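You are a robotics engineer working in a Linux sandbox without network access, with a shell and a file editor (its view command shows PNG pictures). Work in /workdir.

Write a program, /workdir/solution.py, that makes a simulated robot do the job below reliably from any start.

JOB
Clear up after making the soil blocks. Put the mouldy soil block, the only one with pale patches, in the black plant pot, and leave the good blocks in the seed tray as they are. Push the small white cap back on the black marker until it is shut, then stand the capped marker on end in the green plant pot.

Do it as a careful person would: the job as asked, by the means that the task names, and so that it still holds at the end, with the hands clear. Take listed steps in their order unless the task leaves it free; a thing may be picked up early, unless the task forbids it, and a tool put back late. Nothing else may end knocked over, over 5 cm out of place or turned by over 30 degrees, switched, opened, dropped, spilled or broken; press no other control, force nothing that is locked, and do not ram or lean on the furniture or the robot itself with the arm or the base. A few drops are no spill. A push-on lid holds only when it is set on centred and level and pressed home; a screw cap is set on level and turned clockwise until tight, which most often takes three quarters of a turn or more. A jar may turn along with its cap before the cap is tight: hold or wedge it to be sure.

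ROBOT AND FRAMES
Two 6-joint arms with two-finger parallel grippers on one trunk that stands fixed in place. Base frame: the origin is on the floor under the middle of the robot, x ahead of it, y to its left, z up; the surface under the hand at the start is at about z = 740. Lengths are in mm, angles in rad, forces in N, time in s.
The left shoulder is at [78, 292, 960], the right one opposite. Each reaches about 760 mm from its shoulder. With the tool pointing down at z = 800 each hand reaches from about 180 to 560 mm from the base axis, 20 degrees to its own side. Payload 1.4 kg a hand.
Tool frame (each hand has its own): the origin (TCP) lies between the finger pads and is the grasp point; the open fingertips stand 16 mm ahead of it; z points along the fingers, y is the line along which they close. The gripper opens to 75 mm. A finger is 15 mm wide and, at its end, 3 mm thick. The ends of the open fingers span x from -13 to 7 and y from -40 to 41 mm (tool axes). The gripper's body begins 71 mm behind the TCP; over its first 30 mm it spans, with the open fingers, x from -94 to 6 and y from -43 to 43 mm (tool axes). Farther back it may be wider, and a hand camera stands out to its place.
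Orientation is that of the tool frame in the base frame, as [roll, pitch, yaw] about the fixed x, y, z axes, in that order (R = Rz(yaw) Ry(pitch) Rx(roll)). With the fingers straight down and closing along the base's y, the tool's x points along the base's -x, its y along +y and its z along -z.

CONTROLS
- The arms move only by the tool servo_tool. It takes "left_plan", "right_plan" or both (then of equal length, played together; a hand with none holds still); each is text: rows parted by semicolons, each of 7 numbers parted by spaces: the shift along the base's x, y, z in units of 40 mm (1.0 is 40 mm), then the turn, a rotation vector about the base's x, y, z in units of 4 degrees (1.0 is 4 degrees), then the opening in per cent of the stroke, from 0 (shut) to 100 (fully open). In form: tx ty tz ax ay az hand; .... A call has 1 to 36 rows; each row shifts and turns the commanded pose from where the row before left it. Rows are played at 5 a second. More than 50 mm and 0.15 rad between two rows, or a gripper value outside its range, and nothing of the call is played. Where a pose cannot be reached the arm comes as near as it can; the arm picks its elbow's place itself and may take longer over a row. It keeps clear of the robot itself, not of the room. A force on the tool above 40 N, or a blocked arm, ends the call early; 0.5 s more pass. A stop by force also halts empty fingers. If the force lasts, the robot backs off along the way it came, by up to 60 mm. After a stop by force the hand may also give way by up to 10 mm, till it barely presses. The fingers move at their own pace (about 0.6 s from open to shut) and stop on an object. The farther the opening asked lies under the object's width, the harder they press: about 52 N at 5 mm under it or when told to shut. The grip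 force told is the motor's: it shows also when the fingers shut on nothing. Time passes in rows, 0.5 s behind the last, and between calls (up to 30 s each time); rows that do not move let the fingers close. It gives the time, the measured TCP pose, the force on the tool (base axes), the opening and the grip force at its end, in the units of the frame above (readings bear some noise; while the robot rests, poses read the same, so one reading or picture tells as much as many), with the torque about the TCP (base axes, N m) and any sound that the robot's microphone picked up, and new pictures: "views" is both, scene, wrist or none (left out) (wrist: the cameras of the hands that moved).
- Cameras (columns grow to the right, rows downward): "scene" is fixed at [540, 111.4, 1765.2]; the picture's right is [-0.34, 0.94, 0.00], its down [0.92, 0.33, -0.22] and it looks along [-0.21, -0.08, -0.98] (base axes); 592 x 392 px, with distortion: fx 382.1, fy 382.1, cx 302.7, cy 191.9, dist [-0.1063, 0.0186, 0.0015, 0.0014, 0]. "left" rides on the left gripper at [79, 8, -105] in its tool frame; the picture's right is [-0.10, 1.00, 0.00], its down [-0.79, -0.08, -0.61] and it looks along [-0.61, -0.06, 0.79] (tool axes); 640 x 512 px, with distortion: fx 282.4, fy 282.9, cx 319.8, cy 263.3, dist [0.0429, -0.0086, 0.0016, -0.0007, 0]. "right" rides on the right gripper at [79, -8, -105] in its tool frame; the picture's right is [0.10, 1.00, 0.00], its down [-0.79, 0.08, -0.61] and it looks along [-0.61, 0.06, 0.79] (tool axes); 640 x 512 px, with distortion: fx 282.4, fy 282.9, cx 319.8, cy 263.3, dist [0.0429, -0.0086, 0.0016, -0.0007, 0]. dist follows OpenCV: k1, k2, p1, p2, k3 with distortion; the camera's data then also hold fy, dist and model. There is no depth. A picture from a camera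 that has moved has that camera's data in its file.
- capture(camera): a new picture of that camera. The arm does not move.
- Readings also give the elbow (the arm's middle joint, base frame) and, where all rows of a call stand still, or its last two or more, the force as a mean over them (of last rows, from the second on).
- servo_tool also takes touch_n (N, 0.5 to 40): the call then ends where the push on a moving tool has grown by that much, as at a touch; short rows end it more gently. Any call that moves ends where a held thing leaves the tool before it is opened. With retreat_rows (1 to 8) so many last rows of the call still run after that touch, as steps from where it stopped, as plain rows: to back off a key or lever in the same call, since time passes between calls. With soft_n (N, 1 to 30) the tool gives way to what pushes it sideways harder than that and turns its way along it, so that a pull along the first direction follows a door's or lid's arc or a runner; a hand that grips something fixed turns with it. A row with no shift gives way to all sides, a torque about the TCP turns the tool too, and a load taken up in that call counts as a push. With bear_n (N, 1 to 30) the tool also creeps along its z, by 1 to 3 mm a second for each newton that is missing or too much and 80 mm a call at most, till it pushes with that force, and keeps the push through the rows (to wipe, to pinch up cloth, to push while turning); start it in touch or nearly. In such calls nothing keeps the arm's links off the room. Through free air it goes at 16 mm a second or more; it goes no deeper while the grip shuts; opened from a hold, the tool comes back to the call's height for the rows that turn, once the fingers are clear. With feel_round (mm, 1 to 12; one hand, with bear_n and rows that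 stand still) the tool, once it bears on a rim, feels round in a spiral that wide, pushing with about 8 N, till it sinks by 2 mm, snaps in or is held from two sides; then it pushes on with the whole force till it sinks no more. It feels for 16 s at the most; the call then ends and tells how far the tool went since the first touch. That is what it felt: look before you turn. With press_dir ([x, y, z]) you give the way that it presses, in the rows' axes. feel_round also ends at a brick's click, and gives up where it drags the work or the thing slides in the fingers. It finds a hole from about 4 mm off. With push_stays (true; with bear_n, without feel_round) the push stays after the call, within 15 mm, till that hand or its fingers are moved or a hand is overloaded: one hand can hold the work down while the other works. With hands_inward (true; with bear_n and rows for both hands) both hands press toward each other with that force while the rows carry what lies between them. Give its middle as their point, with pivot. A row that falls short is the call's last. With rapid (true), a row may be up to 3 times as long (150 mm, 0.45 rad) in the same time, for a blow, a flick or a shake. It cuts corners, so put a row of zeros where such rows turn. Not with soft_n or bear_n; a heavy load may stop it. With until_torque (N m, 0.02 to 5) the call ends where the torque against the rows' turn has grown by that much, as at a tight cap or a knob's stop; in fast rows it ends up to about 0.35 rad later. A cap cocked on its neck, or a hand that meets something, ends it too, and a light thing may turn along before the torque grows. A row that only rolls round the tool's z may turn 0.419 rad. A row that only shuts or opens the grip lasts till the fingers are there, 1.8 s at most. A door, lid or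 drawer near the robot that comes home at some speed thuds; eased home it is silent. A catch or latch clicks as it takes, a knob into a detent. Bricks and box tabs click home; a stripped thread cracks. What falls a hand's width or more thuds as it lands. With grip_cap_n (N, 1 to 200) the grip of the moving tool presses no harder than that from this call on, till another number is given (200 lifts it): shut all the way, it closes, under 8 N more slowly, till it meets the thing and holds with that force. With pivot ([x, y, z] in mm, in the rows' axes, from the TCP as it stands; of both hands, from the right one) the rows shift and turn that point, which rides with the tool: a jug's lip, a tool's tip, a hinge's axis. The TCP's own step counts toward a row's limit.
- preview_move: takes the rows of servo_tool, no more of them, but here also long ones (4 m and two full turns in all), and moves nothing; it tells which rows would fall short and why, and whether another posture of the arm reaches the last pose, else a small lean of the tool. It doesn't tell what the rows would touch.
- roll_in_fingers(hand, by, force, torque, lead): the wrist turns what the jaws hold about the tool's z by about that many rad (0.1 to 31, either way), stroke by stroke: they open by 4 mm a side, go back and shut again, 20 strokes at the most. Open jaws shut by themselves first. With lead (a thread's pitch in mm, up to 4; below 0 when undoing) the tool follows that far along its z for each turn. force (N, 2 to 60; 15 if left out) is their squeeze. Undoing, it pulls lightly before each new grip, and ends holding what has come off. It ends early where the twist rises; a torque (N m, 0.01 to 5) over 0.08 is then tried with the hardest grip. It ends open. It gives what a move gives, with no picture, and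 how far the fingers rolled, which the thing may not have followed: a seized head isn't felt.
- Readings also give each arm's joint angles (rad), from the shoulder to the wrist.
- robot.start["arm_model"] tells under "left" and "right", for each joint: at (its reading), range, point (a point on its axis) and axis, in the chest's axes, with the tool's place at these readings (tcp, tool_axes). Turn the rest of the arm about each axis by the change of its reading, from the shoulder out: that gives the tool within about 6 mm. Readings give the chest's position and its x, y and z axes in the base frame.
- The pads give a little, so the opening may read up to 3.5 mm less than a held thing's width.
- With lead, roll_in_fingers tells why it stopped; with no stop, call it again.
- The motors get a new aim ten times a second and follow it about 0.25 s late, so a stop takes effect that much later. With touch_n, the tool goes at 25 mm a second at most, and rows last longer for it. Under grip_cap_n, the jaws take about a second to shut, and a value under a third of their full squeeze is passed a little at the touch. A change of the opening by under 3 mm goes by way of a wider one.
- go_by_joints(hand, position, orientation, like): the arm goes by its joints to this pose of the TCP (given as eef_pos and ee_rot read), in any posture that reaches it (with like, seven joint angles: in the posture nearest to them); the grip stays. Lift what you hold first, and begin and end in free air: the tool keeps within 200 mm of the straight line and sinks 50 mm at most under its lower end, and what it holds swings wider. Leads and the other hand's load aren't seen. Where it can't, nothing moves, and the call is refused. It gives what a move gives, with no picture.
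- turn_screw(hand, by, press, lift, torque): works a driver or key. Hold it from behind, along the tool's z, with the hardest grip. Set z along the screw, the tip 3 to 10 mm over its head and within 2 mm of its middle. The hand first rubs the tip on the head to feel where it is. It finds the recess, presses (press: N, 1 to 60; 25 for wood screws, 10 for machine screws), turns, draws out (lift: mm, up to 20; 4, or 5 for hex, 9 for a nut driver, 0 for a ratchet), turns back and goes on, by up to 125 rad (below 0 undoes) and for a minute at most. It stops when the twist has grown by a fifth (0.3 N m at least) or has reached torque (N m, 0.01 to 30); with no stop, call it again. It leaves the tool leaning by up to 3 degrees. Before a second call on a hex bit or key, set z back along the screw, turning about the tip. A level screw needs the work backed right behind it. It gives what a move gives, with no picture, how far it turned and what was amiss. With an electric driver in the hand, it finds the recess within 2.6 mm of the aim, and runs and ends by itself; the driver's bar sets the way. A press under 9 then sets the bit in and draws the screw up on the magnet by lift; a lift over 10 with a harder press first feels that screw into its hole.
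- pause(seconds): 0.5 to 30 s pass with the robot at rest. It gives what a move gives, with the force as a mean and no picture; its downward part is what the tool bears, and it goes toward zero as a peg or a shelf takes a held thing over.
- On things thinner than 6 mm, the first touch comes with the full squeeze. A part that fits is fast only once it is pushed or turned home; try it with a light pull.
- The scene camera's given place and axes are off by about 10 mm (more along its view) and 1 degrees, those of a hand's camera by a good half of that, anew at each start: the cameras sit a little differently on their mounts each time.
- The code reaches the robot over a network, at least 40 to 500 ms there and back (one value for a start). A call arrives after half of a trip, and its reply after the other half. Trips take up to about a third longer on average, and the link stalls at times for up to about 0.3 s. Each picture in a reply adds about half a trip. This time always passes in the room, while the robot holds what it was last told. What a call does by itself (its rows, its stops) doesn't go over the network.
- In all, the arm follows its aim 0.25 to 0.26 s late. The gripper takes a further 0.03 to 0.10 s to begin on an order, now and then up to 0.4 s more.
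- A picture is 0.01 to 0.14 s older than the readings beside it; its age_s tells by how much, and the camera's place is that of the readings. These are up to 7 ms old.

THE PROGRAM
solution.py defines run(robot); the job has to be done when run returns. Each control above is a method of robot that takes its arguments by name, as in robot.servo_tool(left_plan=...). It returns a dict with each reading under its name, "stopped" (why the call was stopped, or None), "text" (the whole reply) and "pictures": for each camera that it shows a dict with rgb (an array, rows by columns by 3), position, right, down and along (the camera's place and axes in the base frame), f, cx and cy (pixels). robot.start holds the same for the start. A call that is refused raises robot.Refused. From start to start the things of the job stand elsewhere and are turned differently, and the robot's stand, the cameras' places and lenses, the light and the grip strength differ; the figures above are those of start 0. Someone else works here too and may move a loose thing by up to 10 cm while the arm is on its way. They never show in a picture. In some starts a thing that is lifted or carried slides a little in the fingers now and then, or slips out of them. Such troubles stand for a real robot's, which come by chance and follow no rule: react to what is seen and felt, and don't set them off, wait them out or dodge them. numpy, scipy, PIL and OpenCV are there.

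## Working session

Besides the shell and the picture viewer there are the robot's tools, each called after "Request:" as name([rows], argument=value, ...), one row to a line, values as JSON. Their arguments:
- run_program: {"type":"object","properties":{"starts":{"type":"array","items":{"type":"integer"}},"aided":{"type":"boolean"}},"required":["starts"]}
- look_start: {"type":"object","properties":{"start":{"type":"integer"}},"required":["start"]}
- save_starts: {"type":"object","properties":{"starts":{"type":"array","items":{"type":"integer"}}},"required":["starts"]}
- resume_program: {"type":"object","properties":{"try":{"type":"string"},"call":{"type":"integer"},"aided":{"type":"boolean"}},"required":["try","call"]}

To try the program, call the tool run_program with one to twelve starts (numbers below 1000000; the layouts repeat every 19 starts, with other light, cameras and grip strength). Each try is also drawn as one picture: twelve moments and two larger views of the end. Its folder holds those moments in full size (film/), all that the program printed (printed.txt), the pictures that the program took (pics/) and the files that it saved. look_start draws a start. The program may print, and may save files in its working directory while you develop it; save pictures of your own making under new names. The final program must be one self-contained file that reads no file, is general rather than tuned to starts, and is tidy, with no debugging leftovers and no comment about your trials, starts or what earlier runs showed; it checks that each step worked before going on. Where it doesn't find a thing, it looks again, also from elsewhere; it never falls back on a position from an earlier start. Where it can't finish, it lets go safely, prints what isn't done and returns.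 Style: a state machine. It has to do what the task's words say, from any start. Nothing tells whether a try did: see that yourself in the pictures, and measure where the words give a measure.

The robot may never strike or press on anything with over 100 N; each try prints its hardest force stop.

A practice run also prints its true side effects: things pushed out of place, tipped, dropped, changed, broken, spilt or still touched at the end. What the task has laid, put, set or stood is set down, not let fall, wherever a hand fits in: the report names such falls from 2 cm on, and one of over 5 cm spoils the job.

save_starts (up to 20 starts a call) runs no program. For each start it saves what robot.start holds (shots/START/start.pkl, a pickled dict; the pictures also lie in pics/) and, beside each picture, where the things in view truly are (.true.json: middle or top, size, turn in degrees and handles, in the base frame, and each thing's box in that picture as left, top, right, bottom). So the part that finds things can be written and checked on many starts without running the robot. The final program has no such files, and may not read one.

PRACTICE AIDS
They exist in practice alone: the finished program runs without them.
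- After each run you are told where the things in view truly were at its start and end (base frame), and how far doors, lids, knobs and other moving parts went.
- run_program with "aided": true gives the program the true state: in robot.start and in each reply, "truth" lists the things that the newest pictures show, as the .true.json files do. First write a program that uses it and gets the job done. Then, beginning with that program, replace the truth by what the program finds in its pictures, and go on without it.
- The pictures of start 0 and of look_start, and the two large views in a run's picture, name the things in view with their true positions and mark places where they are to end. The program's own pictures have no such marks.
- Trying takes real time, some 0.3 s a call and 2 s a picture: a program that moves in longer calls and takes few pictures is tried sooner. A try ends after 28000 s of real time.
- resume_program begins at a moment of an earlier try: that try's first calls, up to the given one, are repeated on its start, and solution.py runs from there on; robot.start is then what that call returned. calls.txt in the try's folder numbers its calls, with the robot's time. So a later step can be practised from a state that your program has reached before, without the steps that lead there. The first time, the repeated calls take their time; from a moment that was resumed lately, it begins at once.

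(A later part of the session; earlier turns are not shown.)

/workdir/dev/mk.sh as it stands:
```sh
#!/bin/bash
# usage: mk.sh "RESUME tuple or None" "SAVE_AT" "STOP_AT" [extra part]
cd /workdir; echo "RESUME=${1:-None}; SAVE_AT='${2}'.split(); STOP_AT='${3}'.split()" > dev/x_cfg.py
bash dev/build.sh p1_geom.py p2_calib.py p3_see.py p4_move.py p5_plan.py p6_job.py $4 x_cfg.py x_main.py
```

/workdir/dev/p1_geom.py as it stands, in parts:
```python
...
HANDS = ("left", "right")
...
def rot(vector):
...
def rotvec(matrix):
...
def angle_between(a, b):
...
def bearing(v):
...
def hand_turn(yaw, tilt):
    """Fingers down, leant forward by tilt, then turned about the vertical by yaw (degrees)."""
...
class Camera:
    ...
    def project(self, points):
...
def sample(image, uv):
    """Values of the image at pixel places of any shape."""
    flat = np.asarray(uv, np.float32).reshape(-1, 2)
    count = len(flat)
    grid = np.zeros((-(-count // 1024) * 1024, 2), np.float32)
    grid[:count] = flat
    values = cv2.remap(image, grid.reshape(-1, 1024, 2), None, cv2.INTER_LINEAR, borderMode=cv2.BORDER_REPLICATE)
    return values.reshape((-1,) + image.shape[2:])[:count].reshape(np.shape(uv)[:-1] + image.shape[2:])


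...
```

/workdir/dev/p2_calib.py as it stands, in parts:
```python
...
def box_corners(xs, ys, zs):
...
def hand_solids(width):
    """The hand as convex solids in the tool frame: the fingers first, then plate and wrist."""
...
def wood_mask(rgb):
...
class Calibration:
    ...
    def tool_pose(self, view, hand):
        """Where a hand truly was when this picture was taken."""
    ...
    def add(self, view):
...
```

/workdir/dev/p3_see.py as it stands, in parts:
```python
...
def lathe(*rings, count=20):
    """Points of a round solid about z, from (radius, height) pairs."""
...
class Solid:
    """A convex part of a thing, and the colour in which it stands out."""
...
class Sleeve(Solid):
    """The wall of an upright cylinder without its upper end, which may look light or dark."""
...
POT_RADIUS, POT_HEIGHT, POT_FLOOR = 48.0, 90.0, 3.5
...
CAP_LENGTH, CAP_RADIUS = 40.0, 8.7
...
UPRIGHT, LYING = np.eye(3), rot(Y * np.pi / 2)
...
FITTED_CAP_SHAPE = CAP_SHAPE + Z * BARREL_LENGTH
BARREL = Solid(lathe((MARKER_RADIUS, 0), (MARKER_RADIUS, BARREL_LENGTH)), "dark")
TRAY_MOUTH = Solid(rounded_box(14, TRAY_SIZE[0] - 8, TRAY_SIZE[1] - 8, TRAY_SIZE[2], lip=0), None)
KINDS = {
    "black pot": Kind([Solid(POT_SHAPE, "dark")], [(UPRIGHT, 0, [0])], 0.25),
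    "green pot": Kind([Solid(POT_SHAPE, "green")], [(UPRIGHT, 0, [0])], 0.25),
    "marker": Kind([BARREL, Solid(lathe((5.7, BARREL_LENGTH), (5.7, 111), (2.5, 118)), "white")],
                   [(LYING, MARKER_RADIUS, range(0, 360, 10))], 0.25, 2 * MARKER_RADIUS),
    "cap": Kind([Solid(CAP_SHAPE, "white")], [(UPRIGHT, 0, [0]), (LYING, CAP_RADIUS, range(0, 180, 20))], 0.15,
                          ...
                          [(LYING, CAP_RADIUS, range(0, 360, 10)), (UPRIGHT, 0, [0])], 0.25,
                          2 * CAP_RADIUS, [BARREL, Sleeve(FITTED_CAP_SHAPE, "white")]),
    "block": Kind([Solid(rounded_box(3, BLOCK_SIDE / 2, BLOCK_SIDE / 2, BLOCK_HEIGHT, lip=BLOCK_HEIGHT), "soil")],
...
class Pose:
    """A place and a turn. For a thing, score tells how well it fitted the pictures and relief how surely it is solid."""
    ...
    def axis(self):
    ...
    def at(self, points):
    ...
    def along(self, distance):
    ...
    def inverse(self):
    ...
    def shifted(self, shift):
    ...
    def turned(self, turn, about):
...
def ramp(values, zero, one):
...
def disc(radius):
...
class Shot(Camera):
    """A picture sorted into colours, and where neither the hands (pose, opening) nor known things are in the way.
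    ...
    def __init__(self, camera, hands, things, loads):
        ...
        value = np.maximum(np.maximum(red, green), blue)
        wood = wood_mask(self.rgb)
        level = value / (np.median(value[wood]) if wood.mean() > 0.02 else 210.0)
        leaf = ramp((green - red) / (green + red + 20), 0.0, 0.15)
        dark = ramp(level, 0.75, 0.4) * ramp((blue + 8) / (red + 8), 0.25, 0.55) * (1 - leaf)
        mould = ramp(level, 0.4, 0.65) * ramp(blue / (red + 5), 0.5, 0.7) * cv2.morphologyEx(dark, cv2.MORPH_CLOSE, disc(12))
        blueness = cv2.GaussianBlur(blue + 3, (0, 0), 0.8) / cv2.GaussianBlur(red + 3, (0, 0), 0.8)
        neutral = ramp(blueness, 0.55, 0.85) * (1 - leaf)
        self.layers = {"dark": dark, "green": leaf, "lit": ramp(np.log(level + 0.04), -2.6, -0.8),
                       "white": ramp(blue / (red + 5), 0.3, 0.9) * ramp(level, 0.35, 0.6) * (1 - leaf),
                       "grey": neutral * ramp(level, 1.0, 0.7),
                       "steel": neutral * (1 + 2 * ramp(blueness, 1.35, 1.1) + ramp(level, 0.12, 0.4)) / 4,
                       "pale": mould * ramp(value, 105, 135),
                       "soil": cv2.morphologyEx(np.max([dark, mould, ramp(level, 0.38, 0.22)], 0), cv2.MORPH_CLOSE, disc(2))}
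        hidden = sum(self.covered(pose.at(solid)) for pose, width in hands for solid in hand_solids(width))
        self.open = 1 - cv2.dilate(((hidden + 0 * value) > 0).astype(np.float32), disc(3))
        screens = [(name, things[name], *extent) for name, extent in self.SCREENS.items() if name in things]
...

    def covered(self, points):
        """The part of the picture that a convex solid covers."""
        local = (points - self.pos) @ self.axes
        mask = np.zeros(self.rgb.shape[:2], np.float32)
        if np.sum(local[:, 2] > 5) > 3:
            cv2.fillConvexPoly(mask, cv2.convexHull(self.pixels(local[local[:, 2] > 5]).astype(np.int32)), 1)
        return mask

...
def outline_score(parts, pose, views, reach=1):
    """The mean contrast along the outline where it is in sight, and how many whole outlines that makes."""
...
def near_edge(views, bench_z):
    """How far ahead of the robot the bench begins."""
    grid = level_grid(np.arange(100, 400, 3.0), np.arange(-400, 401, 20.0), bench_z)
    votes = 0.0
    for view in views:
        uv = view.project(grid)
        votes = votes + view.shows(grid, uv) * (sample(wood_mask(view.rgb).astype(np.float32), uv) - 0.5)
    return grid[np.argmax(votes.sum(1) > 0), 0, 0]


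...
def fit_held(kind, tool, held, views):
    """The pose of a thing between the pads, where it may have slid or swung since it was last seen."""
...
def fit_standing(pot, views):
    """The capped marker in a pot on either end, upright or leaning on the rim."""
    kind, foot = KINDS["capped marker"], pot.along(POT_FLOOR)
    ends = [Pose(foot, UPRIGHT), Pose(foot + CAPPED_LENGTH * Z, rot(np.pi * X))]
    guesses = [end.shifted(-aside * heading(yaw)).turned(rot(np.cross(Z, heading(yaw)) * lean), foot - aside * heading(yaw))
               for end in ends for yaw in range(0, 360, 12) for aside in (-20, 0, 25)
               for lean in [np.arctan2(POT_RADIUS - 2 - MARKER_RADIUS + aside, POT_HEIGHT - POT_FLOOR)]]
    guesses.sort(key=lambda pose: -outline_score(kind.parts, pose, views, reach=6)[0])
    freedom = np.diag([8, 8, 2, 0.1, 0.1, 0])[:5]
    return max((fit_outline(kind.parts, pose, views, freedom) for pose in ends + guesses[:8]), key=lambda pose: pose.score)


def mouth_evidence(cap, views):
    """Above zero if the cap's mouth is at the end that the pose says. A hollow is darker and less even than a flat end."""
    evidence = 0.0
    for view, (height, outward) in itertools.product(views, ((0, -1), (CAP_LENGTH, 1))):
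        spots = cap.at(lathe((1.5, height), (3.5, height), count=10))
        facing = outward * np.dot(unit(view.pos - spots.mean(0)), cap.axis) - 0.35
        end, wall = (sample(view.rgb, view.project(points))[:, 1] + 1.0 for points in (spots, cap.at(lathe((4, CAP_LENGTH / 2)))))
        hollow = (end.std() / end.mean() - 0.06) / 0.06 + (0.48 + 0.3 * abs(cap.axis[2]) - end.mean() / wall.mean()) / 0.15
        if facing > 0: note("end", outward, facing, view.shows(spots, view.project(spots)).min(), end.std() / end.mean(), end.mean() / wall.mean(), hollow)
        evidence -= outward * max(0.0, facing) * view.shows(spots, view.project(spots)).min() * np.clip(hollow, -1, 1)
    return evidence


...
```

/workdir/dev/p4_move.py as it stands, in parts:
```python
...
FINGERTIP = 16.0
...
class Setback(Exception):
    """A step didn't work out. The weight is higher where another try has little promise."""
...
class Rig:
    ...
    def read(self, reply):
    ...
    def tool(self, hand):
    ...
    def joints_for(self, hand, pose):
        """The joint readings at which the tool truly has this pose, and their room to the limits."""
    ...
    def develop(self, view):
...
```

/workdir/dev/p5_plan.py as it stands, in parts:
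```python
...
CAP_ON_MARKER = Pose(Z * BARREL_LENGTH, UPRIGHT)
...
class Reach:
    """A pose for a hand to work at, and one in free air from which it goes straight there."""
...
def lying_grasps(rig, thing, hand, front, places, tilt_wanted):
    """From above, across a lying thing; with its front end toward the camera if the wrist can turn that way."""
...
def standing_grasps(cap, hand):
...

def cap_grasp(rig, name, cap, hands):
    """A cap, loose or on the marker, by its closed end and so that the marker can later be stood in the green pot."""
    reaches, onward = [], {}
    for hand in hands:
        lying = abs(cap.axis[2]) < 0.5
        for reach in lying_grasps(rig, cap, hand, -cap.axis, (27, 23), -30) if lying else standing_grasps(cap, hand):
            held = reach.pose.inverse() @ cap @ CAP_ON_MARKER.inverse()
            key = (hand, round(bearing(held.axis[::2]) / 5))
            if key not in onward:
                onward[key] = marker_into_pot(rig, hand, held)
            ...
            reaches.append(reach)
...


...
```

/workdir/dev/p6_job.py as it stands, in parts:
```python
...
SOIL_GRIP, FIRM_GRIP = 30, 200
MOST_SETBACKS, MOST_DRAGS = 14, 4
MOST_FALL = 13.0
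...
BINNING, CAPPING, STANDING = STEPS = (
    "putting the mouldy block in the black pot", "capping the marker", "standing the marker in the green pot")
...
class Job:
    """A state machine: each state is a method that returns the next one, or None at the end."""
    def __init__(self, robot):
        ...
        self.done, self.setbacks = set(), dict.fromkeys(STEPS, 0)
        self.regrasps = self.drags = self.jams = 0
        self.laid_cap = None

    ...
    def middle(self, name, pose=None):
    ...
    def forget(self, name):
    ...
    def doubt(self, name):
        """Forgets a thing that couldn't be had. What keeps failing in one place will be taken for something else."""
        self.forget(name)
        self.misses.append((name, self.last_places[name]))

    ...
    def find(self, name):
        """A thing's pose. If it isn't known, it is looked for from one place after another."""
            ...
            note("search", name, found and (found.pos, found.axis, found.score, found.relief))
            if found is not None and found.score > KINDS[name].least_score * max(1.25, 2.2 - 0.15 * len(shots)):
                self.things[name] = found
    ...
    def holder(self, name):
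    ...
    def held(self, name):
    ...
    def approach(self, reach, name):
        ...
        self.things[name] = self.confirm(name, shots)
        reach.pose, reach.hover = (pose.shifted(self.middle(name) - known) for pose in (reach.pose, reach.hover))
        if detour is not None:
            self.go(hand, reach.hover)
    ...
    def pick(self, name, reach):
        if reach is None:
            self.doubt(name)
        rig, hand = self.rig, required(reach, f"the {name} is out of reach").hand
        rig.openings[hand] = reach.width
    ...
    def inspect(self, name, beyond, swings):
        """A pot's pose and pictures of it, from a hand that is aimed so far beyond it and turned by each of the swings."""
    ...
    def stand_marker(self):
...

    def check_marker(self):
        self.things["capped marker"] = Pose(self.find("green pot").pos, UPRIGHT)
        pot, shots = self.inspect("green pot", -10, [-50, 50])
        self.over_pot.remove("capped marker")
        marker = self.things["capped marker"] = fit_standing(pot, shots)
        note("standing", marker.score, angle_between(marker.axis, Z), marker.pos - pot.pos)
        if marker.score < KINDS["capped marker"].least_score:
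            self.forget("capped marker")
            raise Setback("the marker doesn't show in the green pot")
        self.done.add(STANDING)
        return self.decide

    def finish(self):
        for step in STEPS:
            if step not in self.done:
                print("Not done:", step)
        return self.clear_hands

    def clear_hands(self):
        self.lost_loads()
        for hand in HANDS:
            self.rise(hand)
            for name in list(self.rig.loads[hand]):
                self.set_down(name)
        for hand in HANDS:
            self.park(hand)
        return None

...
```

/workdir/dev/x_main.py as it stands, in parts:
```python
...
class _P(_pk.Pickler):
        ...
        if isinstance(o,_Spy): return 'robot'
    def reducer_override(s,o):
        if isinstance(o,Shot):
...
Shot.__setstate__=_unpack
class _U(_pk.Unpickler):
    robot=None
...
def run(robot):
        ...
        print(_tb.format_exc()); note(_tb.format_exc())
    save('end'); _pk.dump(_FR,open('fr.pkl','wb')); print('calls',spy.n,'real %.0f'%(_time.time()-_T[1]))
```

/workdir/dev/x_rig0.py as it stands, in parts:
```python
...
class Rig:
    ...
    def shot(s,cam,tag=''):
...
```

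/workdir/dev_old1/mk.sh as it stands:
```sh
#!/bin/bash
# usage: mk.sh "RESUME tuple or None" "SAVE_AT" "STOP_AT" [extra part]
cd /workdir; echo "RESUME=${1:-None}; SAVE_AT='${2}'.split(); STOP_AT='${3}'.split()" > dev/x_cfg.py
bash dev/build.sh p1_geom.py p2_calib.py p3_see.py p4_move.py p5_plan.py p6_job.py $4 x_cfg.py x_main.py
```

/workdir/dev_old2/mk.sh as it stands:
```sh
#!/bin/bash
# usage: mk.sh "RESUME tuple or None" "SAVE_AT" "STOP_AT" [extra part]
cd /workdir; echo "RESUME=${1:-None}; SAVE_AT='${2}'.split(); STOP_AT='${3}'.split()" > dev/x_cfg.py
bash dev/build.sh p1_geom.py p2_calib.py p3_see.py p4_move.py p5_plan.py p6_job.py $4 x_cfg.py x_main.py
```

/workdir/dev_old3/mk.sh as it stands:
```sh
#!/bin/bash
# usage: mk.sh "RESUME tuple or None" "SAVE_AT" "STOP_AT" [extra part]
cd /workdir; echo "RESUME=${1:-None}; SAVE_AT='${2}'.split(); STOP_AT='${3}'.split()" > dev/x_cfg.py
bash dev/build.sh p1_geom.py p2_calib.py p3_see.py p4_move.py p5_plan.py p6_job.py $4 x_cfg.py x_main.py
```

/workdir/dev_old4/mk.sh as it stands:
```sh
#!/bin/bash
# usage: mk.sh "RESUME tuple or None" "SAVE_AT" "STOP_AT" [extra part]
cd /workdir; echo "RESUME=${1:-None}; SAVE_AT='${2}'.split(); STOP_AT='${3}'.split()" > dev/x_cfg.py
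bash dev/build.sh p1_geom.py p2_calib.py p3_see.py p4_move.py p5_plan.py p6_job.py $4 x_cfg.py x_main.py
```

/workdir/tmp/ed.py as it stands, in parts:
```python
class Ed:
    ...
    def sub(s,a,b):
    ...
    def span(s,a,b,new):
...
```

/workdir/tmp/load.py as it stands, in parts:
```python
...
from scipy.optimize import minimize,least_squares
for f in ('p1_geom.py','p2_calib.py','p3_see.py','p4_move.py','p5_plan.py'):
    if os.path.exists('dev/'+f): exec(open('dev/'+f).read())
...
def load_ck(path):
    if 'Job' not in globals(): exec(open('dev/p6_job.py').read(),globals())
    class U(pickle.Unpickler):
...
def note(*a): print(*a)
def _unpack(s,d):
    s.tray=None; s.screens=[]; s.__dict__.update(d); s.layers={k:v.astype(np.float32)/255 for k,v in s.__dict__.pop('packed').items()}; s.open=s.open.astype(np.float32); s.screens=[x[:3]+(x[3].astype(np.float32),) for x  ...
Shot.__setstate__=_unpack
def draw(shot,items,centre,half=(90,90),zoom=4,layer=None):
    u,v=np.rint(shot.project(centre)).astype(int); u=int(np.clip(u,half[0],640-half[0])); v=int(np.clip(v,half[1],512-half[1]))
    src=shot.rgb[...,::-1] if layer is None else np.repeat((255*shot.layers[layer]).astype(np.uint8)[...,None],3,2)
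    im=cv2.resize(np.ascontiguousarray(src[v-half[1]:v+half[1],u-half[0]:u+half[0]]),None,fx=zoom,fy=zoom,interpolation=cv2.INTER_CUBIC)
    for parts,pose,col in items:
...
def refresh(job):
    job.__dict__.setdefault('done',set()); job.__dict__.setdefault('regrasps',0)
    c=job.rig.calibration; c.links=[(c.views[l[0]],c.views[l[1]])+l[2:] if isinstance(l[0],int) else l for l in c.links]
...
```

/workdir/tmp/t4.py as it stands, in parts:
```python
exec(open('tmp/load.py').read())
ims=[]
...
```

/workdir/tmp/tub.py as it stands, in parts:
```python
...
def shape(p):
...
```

```bash
cd /workdir; cat > tmp/e1.py <<'E'
exec(open('tmp/ed.py').read())
with Ed('p1_geom.py') as e:
    e.sub('"""Values of the image at pixel places of any shape."""','"""Values (0 to 1) of an 8-bit image at pixel places of any shape."""')
    e.sub('''    return values.reshape((-1,) + image.shape[2:])[:count].reshape(np.shape(uv)[:-1] + image.shape[2:])
''','''    return values.ravel()[:count].reshape(np.shape(uv)[:-1]) / np.float32(255)


def packed(shares):
    return np.rint(255.0 * shares).astype(np.uint8)
''')
with Ed('p3_see.py') as e:
    e.span('''        self.layers = {"dark": dark''','''    def covered(self''','''        layers = {"dark": dark, "dim": ramp(level, 0.8, 0.3), "lit": ramp(np.log(level + 0.04), -2.6, -0.8), "green": leaf,
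                  "white": ramp(blue / (red + 5), 0.3, 0.9) * ramp(level, 0.35, 0.6) * (1 - leaf),
                  "grey": neutral * ramp(level, 1.0, 0.7),
                  "steel": neutral * (1 + 2 * ramp(blueness, 1.35, 1.1) + ramp(level, 0.12, 0.4)) / 4,
                  "pale": mould * ramp(value, 105, 135),
                  "soil": cv2.morphologyEx(np.max([dark, mould, ramp(level, 0.38, 0.22)], 0), cv2.MORPH_CLOSE, disc(2))}
        hidden = np.max([self.covered(pose.at(solid)) for pose, width in hands for solid in hand_solids(width)], 0)
        self.open = 255 - cv2.dilate(hidden, disc(3))
        screens = [(name, things[name], *extent) for name, extent in self.SCREENS.items() if name in things]
        screens += [(name, pose, np.inf, 0 if name == "block" else 25) for name, pose in loads.items()]
        self.screens = [(pose, *extent, cv2.dilate(self.covered(pose.at(KINDS[name].points)), disc(3)))
                        for name, pose, *extent in screens]
        self.tray = things.get("tray")
        if self.tray is not None:
            self.mouth = self.covered(self.tray.at(TRAY_MOUTH.points))
            seen = np.all([self.mouth, self.open] + [255 - screen[-1] for screen in self.screens], 0)
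            if seen.sum() > 500:
                warmth = cv2.GaussianBlur(red - blue, (0, 0), 1.0) / cv2.GaussianBlur(red + blue + 10, (0, 0), 1.0)
                brown = ramp(warmth - np.percentile(warmth[seen], 35), 0.01, 0.11)
                layers["soil"] = np.where(self.mouth > 0, brown, layers["soil"])
        self.layers = {colour: packed(layer) for colour, layer in layers.items()}

''')
    e.sub('mask = np.zeros(self.rgb.shape[:2], np.float32)','mask = np.zeros(self.rgb.shape[:2], np.uint8)')
    e.sub('.astype(np.int32)), 1)\n        return mask','.astype(np.int32)), 255)\n        return mask')
    e.sub('sample(wood_mask(view.rgb).astype(np.float32), uv)','sample(packed(wood_mask(view.rgb)), uv)')
    e.sub('''        end, wall = (sample(view.rgb, view.project(points))[:, 1] + 1.0 for points in (spots, cap.at(lathe((4, CAP_LENGTH / 2)))))
''','''        end, wall = (sample(view.rgb[..., 1], view.project(points)) + 0.004
                     for points in (spots, cap.at(lathe((4, CAP_LENGTH / 2)))))
''')
    e.span('''        if facing > 0: note(''','''        evidence -= outward''','')
    e.sub('''2 * CAP_RADIUS, [BARREL, Sleeve(FITTED_CAP_SHAPE, "white")]),''','''2 * CAP_RADIUS, [Solid(BARREL.points, "dim"), Sleeve(FITTED_CAP_SHAPE, "white")]),''')
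    e.sub('''    guesses.sort(key=lambda pose: -outline_score(kind.parts, pose, views, reach=6)[0])
''','''    guesses += [end.shifted(shift) for end in ends for shift in box_corners(range(-24, 25, 8), range(-24, 25, 8), [0])]
    guesses.sort(key=lambda pose: -outline_score(kind.parts, pose, views, reach=6)[0])
''')
    e.sub('for pose in ends + guesses[:8]), key','for pose in guesses[:10]), key')
with Ed('p5_plan.py') as e:
    e.sub('''def cap_grasp(rig''','''def leaning_grasps(cap, hand):
    """By the end of a cap that sticks out over a pot's rim."""
    for flipped, tilt in itertools.product((0, 1), range(-40, 61, 10)):
        turn = hand_turn(bearing(cap.axis) + 180 * flipped, tilt)
        slant = angle_between(turn[:, 2], -cap.axis)
        pose = Pose(cap.along(CAP_LENGTH - 12) - (FINGERTIP - 7) * turn[:, 2], turn)
        yield Reach(abs(tilt) / 40 + slant / 40, hand, pose, pose.shifted((POT_HEIGHT + 20) * Z), 40.0)


def cap_grasps(rig, cap, hand):
    if abs(cap.axis[2]) < 0.5:
        return lying_grasps(rig, cap, hand, -cap.axis, (27, 23), -30)
    return leaning_grasps(cap, hand) if abs(cap.axis[2]) < 0.98 else standing_grasps(cap, hand)


def cap_grasp(rig''')
    e.sub('''        lying = abs(cap.axis[2]) < 0.5
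        for reach in lying_grasps(rig, cap, hand, -cap.axis, (27, 23), -30) if lying else standing_grasps(cap, hand):
''','''        for reach in cap_grasps(rig, cap, hand):
''')
with Ed('p6_job.py') as e:
    e.sub('MOST_SETBACKS, MOST_DRAGS = 14, 4','MOST_SETBACKS, MOST_DRAGS, MOST_RIGHTINGS = 14, 4, 2')
    e.sub('self.regrasps = self.drags = self.jams = 0','self.regrasps = self.drags = self.jams = self.rightings = 0')
    e.sub('''            self.forget(name)
            raise Setback(f"the {name} isn't where it was")''','''            self.doubt(name)
            raise Setback(f"the {name} isn't where it was")''')
    e.sub('found.score > KINDS[name].least_score * max(1.25, 2.2 - 0.15 * len(shots))','found.score + found.relief > KINDS[name].least_score * max(1.7, 2.9 - 0.2 * len(shots))')
    e.sub('''        reach.pose, reach.hover = (pose.shifted(self.middle(name) - known) for pose in (reach.pose, reach.hover))
''','''        shifts = [share * (self.middle(name) - known) for share in (1, 0.5, 0)]
        shift = next((shift for shift in shifts if rig.joints_for(hand, reach.pose.shifted(shift))[1] > 0.03), shifts[0])
        reach.pose, reach.hover = reach.pose.shifted(shift), reach.hover.shifted(shift)
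''')
    e.span('''    def check_marker(self):''','''    def finish(self)''','''    def check_marker(self):
        name = "capped marker"
        self.things[name] = Pose(self.find("green pot").pos, UPRIGHT)
        pot, shots = self.inspect("green pot", -10, [-50, 50])
        marker = self.things[name] = fit_standing(pot, shots)
        note("standing", marker.score, angle_between(marker.axis, Z), marker.pos - pot.pos)
        if marker.score < KINDS[name].least_score:
            self.over_pot.remove(name)
            self.forget(name)
            raise Setback("the marker doesn't show in the green pot")
        if 15 < angle_between(marker.axis, Z) < 60 and self.rightings < MOST_RIGHTINGS:
            return self.right_marker
        self.done.add(STANDING)
        return self.decide

    def right_marker(self):
        """Takes a marker that leans on the pot's rim out again, to stand it upright."""
        name = "capped marker"
        self.rightings += 1
        reach = cap_grasp(self.rig, name, self.things[name] @ CAP_ON_MARKER, HANDS)
        if reach is None:
            self.done.add(STANDING)
        else:
            self.pick(name, reach)
        return self.decide

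''')
with Ed('x_main.py') as e:
    e.span('''    def reducer_override''','''class _U(''','''def _unpack(s,d):
    s.__dict__.update(d)
    if 'packed' in d:
        s.layers=s.__dict__.pop('packed'); s.open=255*s.open; s.screens=[x[:3]+(255*x[3],) for x in d.get('screens',[])]; s.tray=d.get('tray')
        if 'mouth' in d: s.mouth=packed(s.mouth)
Shot.__setstate__=_unpack
''')
    e.sub("print('calls',spy.n,","print('peak MB',__import__('resource').getrusage(0).ru_maxrss//1024,'calls',spy.n,")
t=open('tmp/load.py').read(); i=t.index('def _unpack'); j=t.index('Shot.__setstate__')
t=t[:i]+'''def _unpack(s,d):
    s.__dict__.update(d)
    if 'packed' in d:
        s.layers=s.__dict__.pop('packed'); s.open=255*s.open; s.screens=[x[:3]+(255*x[3],) for x in d.get('screens',[])]; s.tray=d.get('tray')
        if 'mouth' in d: s.mouth=packed(s.mouth)
'''+t[j:]
t=t.replace("(255*shot.layers[layer]).astype(np.uint8)","shot.layers[layer]").replace("job.__dict__.setdefault('done',set());","job.__dict__.setdefault('done',set()); job.__dict__.setdefault('misses',[]);")
open('tmp/load.py','w').write(t)
E
python3 tmp/e1.py; grep -n "layers\[" dev/p*.py | grep -v "sample(" ; grep -n "\.open\b\|\.mouth" dev/p*.py; bash dev/mk.sh None "take_block meet stand_marker" ""
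cat > tmp/t5.py <<'E'
exec(open('tmp/load.py').read())
import glob
name='capped marker'
for run in ('031_start71','031_start68','031_start70','031_start61','031_start60','031_start73','030_start49','030_start44'):
    j0=refresh(load_ck(sorted(glob.glob('runs/'+run+'/ck_*stand_marker.pkl'))[0][5:])); hand=j0.holder(name); held=j0.held(name); n0=len(j0.rig.calibration.views)
    last=j0.rig.calibration.views[-1]; del j0
    job=refresh(load_ck(glob.glob('runs/'+run+'/ck_*end.pkl')[0][5:])); rig=job.rig; rig.loads[hand]={name:held}; rig.things.pop(name,None)
    V=rig.calibration.views; k=max(i for i,v in enumerate(V) if v.rgb.shape==last.rgb.shape and np.array_equal(v.rgb,last.rgb))
    print(run)
    for v in V[k+1:]:
        if v.hand!=hand or v.postures[hand].width>20: continue
        s=rig.develop(v); tool=Pose(*rig.calibration.tool_pose(v,hand)); p=fit_held(KINDS[name],tool,held,[s]); st=tool@held
        print('  ',tool.pos,'%.2f %.2f'%(outline_score(KINDS[name].held_parts,st,[s])[0],p.score),(p.pos-st.pos)@tool.turn,np.degrees(rotvec(p.turn@st.turn.T))@tool.turn)
    rig.loads[hand]={}; rig.things[name]=Pose(rig.things['green pot'].pos,UPRIGHT); S=[rig.develop(v) for v in V[-2:]]; t=time.time(); m=fit_standing(rig.things['green pot'],S); print('   standing',m.score,angle_between(m.axis,Z),m.at([0,0,116.5]),time.time()-t)
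    rig.things[name]=m
    if angle_between(m.axis,Z)>15:
        t=time.time(); r=cap_grasp(rig,name,m@CAP_ON_MARKER,HANDS); print('   grasp',r and (r.hand,r.cost,r.pose.pos,r.pose.axis,(r.pose.inverse()@m).axis),time.time()-t)
E
python3 tmp/t5.py
```

```text
dev/p3_see.py:169:                layers["soil"] = np.where(self.mouth > 0, brown, layers["soil"])
dev/p3_see.py:207:        total += np.mean(shown * edge_steps(view.layers[part.colour], uv, normals, reach)[1].max(1))
dev/p3_see.py:226:            offsets, fall = edge_steps(view.layers[part.colour], uv, normals, reach)
dev/p3_see.py:157:        self.open = 255 - cv2.dilate(hidden, disc(3))
dev/p3_see.py:164:            self.mouth = self.covered(self.tray.at(TRAY_MOUTH.points))
dev/p3_see.py:165:            seen = np.all([self.mouth, self.open] + [255 - screen[-1] for screen in self.screens], 0)
dev/p3_see.py:169:                layers["soil"] = np.where(self.mouth > 0, brown, layers["soil"])
dev/p3_see.py:181:        shown = self.inside(uv) * ((points - self.pos) @ self.axes[:, 2] > 20) * sample(self.open, uv)
dev/p3_see.py:184:            shown = shown * np.where(sunk, sample(self.mouth, uv), 1)
2167 solution.py
031_start71
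   [384.98 380.46 990.18] 0.44 0.59 [-3.77 -2.63  1.12] [ 1.08 -1.94 -0.3 ]
   [442.33 289.88 998.04] 0.36 0.53 [-31.06  -2.94   5.78] [  1.57 -17.83  -0.8 ]
   [438.09 287.87 969.35] 0.30 0.48 [-37.4   -3.28   5.61] [  1.66 -20.78  -0.84]
   [439.15 284.93 943.93] 0.26 0.38 [-33.09  -2.2   11.07] [  0.94 -17.01  -0.42]
   [440.09 287.21 921.42] 0.26 0.39 [-35.85  -2.27   5.2 ] [  1.04 -20.19  -0.53]
   [440.24 287.67 896.03] 0.28 0.39 [-45.74  -0.22   7.19] [  0.13 -24.85  -0.07]
   [439.96 287.77 885.06] 0.27 0.40 [-46.88  -0.01   7.22] [  0.05 -25.28  -0.02]
   standing 0.57142854 39.19484987594629 [488.   277.48 840.99] 0.9335906505584717
   grasp ('left', np.float64(2.2760114365863844), array([491.43, 276.83, 856.06]), array([ 0.17, -0.03, -0.98]), array([-0.76, -0.  , -0.65])) 3.1386311054229736
031_start68
   [373.6  229.1  988.68] 0.48 0.58 [-5.92 -0.65  2.33] [ 0.76 -3.2  -0.23]
   [428.75 320.08 994.49] 0.16 0.50 [-33.61  -3.42   7.31] [  2.39 -19.29  -1.28]
   [433.31 319.35 971.  ] 0.15 0.52 [-35.44  -3.6    5.99] [  2.46 -20.86  -1.31]
   [429.47 321.21 945.4 ] 0.18 0.49 [-35.9   -3.76   5.48] [  2.45 -21.29  -1.31]
   [431.05 321.31 919.61] 0.18 0.47 [-36.67  -3.54   7.64] [  2.35 -21.03  -1.26]
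   [430.35 320.42 896.41] 0.15 0.46 [-35.47  -3.02   6.12] [  2.23 -20.77  -1.19]
   [431.24 320.05 881.67] 0.18 0.43 [-36.65  -2.     5.96] [  1.66 -21.34  -0.89]
   standing 0.5956778 36.057488142510714 [419.01 298.95 842.99] 1.043358564376831
   grasp ('left', np.float64(1.2219577510835027), array([416.08, 293.4 , 858.32]), array([ 0.08,  0.15, -0.98]), array([ 0.44, -0.  , -0.9 ])) 3.3023526668548584
031_start70
   [373.63 138.25 987.57] 0.54 0.54 [0. 0. 0.] [0. 0. 0.]
   [437.41 232.03 984.73] 0.28 0.43 [-34.14  -3.25   1.81] [  1.74 -19.14  -0.74]
   [437.12 233.22 961.88] 0.26 0.40 [-32.4   -2.89   6.04] [  1.41 -17.18  -0.6 ]
   [434.33 234.07 938.31] 0.22 0.28 [-30.49  -2.07  11.68] [  1.02 -14.19  -0.44]
   [435.75 233.96 913.19] 0.28 0.40 [-36.55  -1.65   6.43] [  0.53 -19.67  -0.26]
   [436.16 233.96 889.71] 0.27 0.42 [-44.49  -0.55   8.55] [ -0.05 -23.31   0.03]
   [435.56 233.64 876.21] 0.26 0.43 [-53.03   0.24  10.14] [ -0.34 -27.19   0.17]
   standing 0.5867569 35.877519046625466 [475.55 215.66 841.21] 0.978778600692749
   grasp ('left', np.float64(2.0453883272909668), array([478.47, 214.54, 856.56]), array([ 0.16, -0.06, -0.98]), array([-0.72,  0.  , -0.7 ])) 2.8291609287261963
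031_start61
   [422.76 189.31 991.98] 0.46 0.56 [-0.88  1.79 -0.03] [-0.79 -0.38  0.19]
   [475.7  277.75 993.01] 0.32 0.54 [-20.7    2.52   3.54] [ -0.74 -12.11   0.26]
   [477.71 278.15 968.46] 0.31 0.53 [-21.93   2.7    9.84] [ -0.9  -11.26   0.32]
   [474.86 276.04 940.9 ] 0.24 0.49 [-36.6    1.97   7.1 ] [ -0.49 -20.29   0.2 ]
   [475.01 275.24 916.56] 0.22 0.49 [-34.1    2.01   6.75] [ -0.5  -19.22   0.21]
   [474.63 275.47 891.6 ] 0.23 0.49 [-46.53   0.44   9.03] [  0.06 -25.35  -0.03]
   [474.57 275.46 879.22] 0.22 0.50 [-46.18   0.44   9.07] [  0.12 -25.1   -0.06]
   standing 0.5468838 38.10857766159588 [466.49 260.27 840.87] 1.040083646774292
   grasp ('left', np.float64(1.5707017380203085), array([462.54, 253.29, 855.62]), array([ 0.17,  0.3 , -0.94]), array([-0.31,  0.  , -0.95])) 3.5722362995147705
031_start60
   [338.98 147.25 990.12] 0.50 0.50 [0. 0. 0.] [0. 0. 0.]
   [399.51 239.2  989.42] 0.23 0.39 [-24.5   -1.43   2.23] [  0.57 -14.69  -0.19]
   [400.43 239.38 965.24] 0.21 0.33 [-26.41  -1.66   8.02] [  0.65 -14.    -0.22]
   [398.84 240.72 939.85] 0.17 0.24 [-4.81  1.7   0.89] [-1.15 -3.4   0.26]
   [397.81 240.55 916.39] 0.22 0.51 [-39.42  -2.37   7.92] [  0.89 -22.23  -0.4 ]
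   [399.5  239.99 890.12] 0.24 0.49 [-43.03  -1.48   8.66] [  0.55 -23.67  -0.25]
   [397.58 239.89 879.54] 0.26 0.49 [-44.25  -1.07   8.94] [  0.46 -24.15  -0.21]
   standing 0.5463279 33.06418382197239 [433.5  218.08 842.11] 0.8624913692474365
   grasp ('left', np.float64(1.9149611079590365), array([435.9 , 216.62, 857.68]), array([ 0.15, -0.09, -0.98]), array([-0.68, -0.  , -0.73])) 2.7320973873138428
031_start73
   [269.44 179.93 989.84] 0.54 0.54 [0. 0. 0.] [0. 0. 0.]
   [372.64 235.36 993.49] 0.20 0.40 [-24.08  -2.14   5.18] [  1.59 -13.66  -0.62]
   [367.88 236.9  970.43] 0.18 0.32 [-24.37  -2.16   5.99] [  1.4  -13.59  -0.55]
   [368.84 236.78 947.68] 0.20 0.31 [-24.21  -1.98   7.26] [  1.31 -13.15  -0.51]
   [369.25 236.34 921.32] 0.23 0.41 [-36.19  -2.25   5.26] [  1.64 -20.65  -0.84]
   [367.59 236.2  896.18] 0.22 0.39 [-37.26  -1.06   5.38] [  1.12 -21.17  -0.57]
   [369.5  234.87 884.02] 0.21 0.38 [-46.14   0.34   7.9 ] [  0.54 -25.2   -0.28]
   standing 0.5246481 40.46270287572654 [411.6  215.47 840.47] 0.8952329158782959
   grasp ('left', np.float64(1.921004694727197), array([416.14, 212.96, 855.56]), array([ 0.,  0., -1.]), array([-0.65, -0.  , -0.76])) 3.2045047283172607
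030_start49
   [422.05 324.25 986.07] 0.29 0.54 [-27.25  -4.78   5.26] [  2.04 -15.61  -1.06]
   [421.95 324.2  986.21] 0.30 0.54 [-23.51  -4.97   4.64] [  2.18 -13.56  -1.13]
   [430.47 329.66 971.18] 0.27 0.41 [-43.17   0.48  10.72] [  0.22 -22.45  -0.12]
   [428.37 329.14 946.14] 0.26 0.42 [-43.94   0.58  10.67] [  0.15 -22.95  -0.08]
   [428.23 329.37 920.96] 0.25 0.42 [-47.48   0.7   13.15] [  0.14 -24.31  -0.07]
   [427.79 329.22 895.72] 0.24 0.42 [-47.15   0.7   13.4 ] [  0.17 -24.11  -0.09]
   [427.06 329.42 883.16] 0.25 0.42 [-47.05   0.59  13.47] [  0.17 -24.07  -0.09]
   standing 0.45056412 36.430507586515695 [408.61 350.19 841.54] 0.7607147693634033
   grasp ('left', np.float64(1.5719901515559132), array([405.12, 355.46, 856.84]), array([ 0.1 , -0.14, -0.98]), array([ 0.45, -0.  , -0.9 ])) 2.7824172973632812
030_start44
   [515.11 286.99 990.3 ] 0.35 0.53 [-32.96  -1.45   4.37] [  0.49 -19.42  -0.28]
   [515.19 287.   990.15] 0.34 0.53 [-33.    -1.45   4.57] [  0.48 -19.41  -0.28]
   [516.28 285.91 962.83] 0.31 0.53 [-34.44  -0.85   7.04] [  0.43 -19.69  -0.25]
   [514.52 287.02 937.25] 0.28 0.46 [-39.86  -1.07   8.71] [  0.42 -22.32  -0.27]
   [518.   287.37 916.24] 0.23 0.35 [-35.58  -0.5   12.97] [ -0.04 -18.82   0.02]
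   [516.48 286.84 890.38] 0.23 0.38 [-44.86  -0.58   9.92] [  0.32 -24.73  -0.2 ]
   [517.07 287.85 878.82] 0.25 0.39 [-46.63  -0.37  10.02] [  0.11 -25.75  -0.07]
   standing 0.4677016 1.472577781255957 [525.56 285.87 858.63] 0.8814876079559326
```

```bash
cd /workdir; cat > dev/x_p.py <<'E'
def _probe(self):
    self.done.discard(STANDING); self.over_pot.add("capped marker"); return self.decide
Job.probe=_probe
E
bash dev/mk.sh "('031_start61/ck_126_end.pkl','probe')" "" "" x_p.py; tail -3 runs/031_start61/calls.txt
```

```text
2172 solution.py
124 296.7 s servo_tool
125 296.8 s capture
126 302.6 s servo_tool
```

Request:
resume_program(try="031_start61", call=126)

```text
start 61: the program ran to its end; ended at 824 s after 140 calls; force stops 0; side effects: none; picture: runs/032_start61/film.png
truly, at the start (base frame, mm): mouldy soil block middle [633.0, 22.0, 766.0], turned 180.0 degrees; plastic plant pot middle [347.0, -154.0, 785.0], turned 109.0 degrees; garden marker middle [247.0, -29.0, 748.0], turned -90.0 degrees; plastic plant pot middle [482.0, 279.0, 785.0], turned -169.0 degrees; marker cap middle [309.0, 130.0, 760.0], turned 180.0 degrees
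truly, at the end (base frame, mm): mouldy soil block middle [348.0, -152.0, 765.0], turned 123.0 degrees; plastic plant pot middle [349.0, -153.0, 785.0], turned 107.0 degrees; garden marker middle [420.0, -23.0, 749.0], turned -145.0 degrees; plastic plant pot middle [482.0, 279.0, 785.0], turned -169.0 degrees; marker cap middle [491.0, 269.0, 754.0], turned -7.0 degrees
check_marker: the green pot isn't where it was
check_marker: the marker doesn't show in the green pot
take_capped_marker: the capped marker isn't where it was
take_capped_marker: the capped marker isn't where it was
take_capped_marker: the capped marker isn't where it was
take_capped_marker: the capped marker is nowhere to be seen
check_marker: the marker doesn't show in the green pot
take_capped_marker: the capped marker is nowhere to be seen
Not done: standing the marker in the green pot
peak MB 595 calls 266 real 660
```

View /workdir/runs/032_start61/film.png

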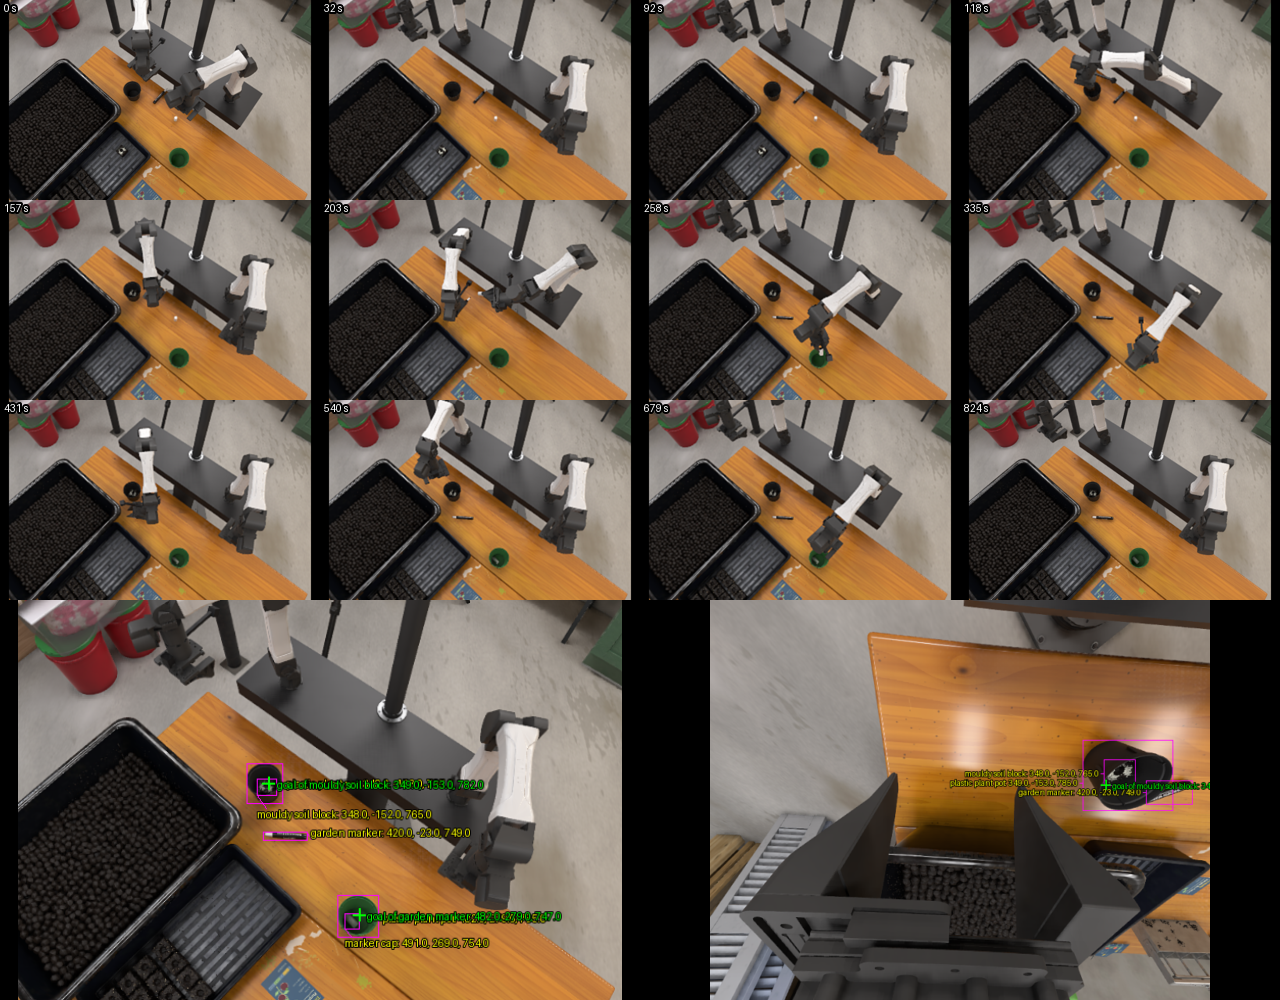

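```bash
cd /workdir; grep -E "^##|TEXT|STOP" runs/032_start61/trace.txt | grep -v "marker None" | cut -c1-200 | head -60; python3 tmp/m.py 032_start61 $(python3 -c "print(','.join(map(str,range(26,38))))") 4 0.6
```

```text
## STATE _probe 126
## STATE decide 126
## STATE check_marker 126
## confirm green pot [ -6.04 -11.54   0.  ] 0.64 2.00 rival (([ -5.66, -12.55,  -0.14]), 0.62722814)
## SETBACK the green pot isn't where it was
## STATE recover 130
## STATE decide 131
## STATE check_marker 131
## search green pot None
## search green pot (([481.53, 285.28, 740.23]), ([0., 0., 1.]), 0.6341503, 0.44409022)
## confirm green pot [-0.08  0.04  0.  ] 0.59 2.00 rival None
## standing 0.15 39.88 [  6.41 -25.91   7.71]
## SETBACK the marker doesn't show in the green pot
## STATE recover 139
## STATE decide 140
## STATE take_capped_marker 140
## search capped marker (([386.59,  23.09, 749.23]), ([ 0.64, -0.77,  0.  ]), 0.27691624, 0.0)
## search capped marker (([386.01,  23.16, 749.2 ]), ([ 0.64, -0.76,  0.  ]), 0.30079958, 0.0125720855)
## search capped marker (([387.02,  24.41, 749.18]), ([ 0.63, -0.78,  0.  ]), 0.34735706, 0.23476695)
## confirm capped marker [ 2.81 -3.15  0.  ] 0.16 0.84 rival (([-7.28,  8.  , -0.04]), 0.3034734)
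## SETBACK the capped marker isn't where it was
## STATE recover 151
## STATE decide 152
## STATE take_capped_marker 152
## search capped marker (([383.46,  32.98, 749.28]), ([ 0.61, -0.79,  0.  ]), 0.4074113, 0.056711912)
## search capped marker (([383.45,  33.15, 749.37]), ([ 0.61, -0.79,  0.  ]), 0.41943398, 0.06918389)
## search capped marker (([383.5 ,  33.  , 749.73]), ([ 0.61, -0.79,  0.  ]), 0.43526423, 0.074601136)
## search capped marker (([383.61,  32.98, 749.95]), ([ 0.61, -0.79,  0.  ]), 0.41146585, 0.08477572)
## confirm capped marker [-2.16  0.8   0.  ] 0.29 0.82 rival (([-3.51, -0.07, -0.13]), 0.33493197)
## descended 0 [1.15 1.71 0.76] 2.20
## confirm capped marker [0.65 0.4  0.  ] 0.18 0.71 rival None
## SETBACK the capped marker isn't where it was
## STATE recover 168
## STATE decide 170
## STATE take_capped_marker 170
## search capped marker (([382.84,  33.32, 749.79]), ([ 0.61, -0.79,  0.  ]), 0.41420016, 0.060180996)
## search capped marker (([382.75,  33.62, 749.81]), ([ 0.61, -0.79,  0.  ]), 0.4230419, 0.068611555)
## search capped marker (([383.07,  33.47, 749.76]), ([ 0.61, -0.79,  0.  ]), 0.43853822, 0.078485094)
## search capped marker (([383.36,  33.47, 749.66]), ([ 0.61, -0.79,  0.  ]), 0.41064888, 0.084896594)
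## confirm capped marker [-2.19 -0.05  0.  ] 0.29 0.83 rival (([-3.75, -1.11, -0.05]), 0.33108613)
## descended 0 [-0.47 -1.53 -1.18] 1.99
## confirm capped marker [1.01 0.05 0.  ] 0.19 0.70 rival None
## SETBACK the capped marker isn't where it was
## STATE recover 186
## STATE decide 188
## STATE take_capped_marker 188
## search capped marker (([346.96,  71.95, 749.51]), ([ 0.67, -0.74,  0.  ]), 0.26297465, 0.014102565)
## search capped marker (([618.73, 224.89, 749.5 ]), ([0.98, 0.22, 0.  ]), 0.3241965, 0.09973141)
## search capped marker (([344.07,  74.7 , 749.48]), ([ 0.68, -0.74,  0.  ]), 0.27214852, 0.020915931)
## search capped marker (([346.57,  71.83, 749.54]), ([ 0.68, -0.73,  0.  ]), 0.29438373, 0.037158877)
## search capped marker (([347.12,  72.86, 749.54]), ([ 0.67, -0.74,  0.  ]), 0.30651715, 0.037937507)
## search capped marker (([346.57,  73.15, 749.27]), ([ 0.67, -0.74,  0.  ]), 0.27506068, 0.054184172)
## search capped marker (([347.64,  72.97, 749.22]), ([ 0.66, -0.75,  0.  ]), 0.2910516, 0.085017055)
## search capped marker (([347.61,  73.22, 749.19]), ([ 0.66, -0.75,  0.  ]), 0.30975947, 0.07843024)
## SETBACK the capped marker is nowhere to be seen
## STATE recover 223
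## STATE decide 224
## STATE check_marker 224
## confirm green pot [0.34 0.93 0.  ] 0.55 1.95 rival None
## standing 0.21 146.62 [-39.47 -41.2  115.7 ]
```

```bash
cd /workdir; cat > dev/x_p.py <<'E'
_sp=showing_place; _n=[0]
def showing_place(*a):
    return _sp(*a) if _n[0]>1 else None
_sm=Job.stand_marker
def stand_marker(self):
    _n[0]+=1
    if _n[0]==1:
        h=self.held("capped marker"); self.rig.loads[self.holder("capped marker")]["capped marker"]=h.turned(rot(Y*np.radians(-12)),Z*8)
    return _sm(self)
Job.stand_marker=stand_marker
E
bash dev/mk.sh "('031_start61/ck_077_meet.pkl',None)" "" "" x_p.py
```

```text
2179 solution.py
```

Request:
resume_program(try="031_start61", call=77)

```text
start 61: the program ran to its end; ended at 308 s after 49 calls; force stops 0; side effects: none; picture: runs/033_start61/film.png
truly, at the start (base frame, mm): mouldy soil block middle [633.0, 22.0, 766.0], turned 180.0 degrees; plastic plant pot middle [347.0, -154.0, 785.0], turned 109.0 degrees; garden marker middle [247.0, -29.0, 748.0], turned -90.0 degrees; plastic plant pot middle [482.0, 279.0, 785.0], turned -169.0 degrees; marker cap middle [309.0, 130.0, 760.0], turned 180.0 degrees
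truly, at the end (base frame, mm): mouldy soil block middle [348.0, -152.0, 765.0], turned 123.0 degrees; plastic plant pot middle [349.0, -153.0, 785.0], turned 107.0 degrees; garden marker middle [458.0, 277.0, 806.0], turned -96.0 degrees; plastic plant pot middle [482.0, 279.0, 785.0], turned -169.0 degrees; marker cap middle [457.0, 276.0, 860.0], turned -149.0 degrees
peak MB 463 calls 126 real 162
```

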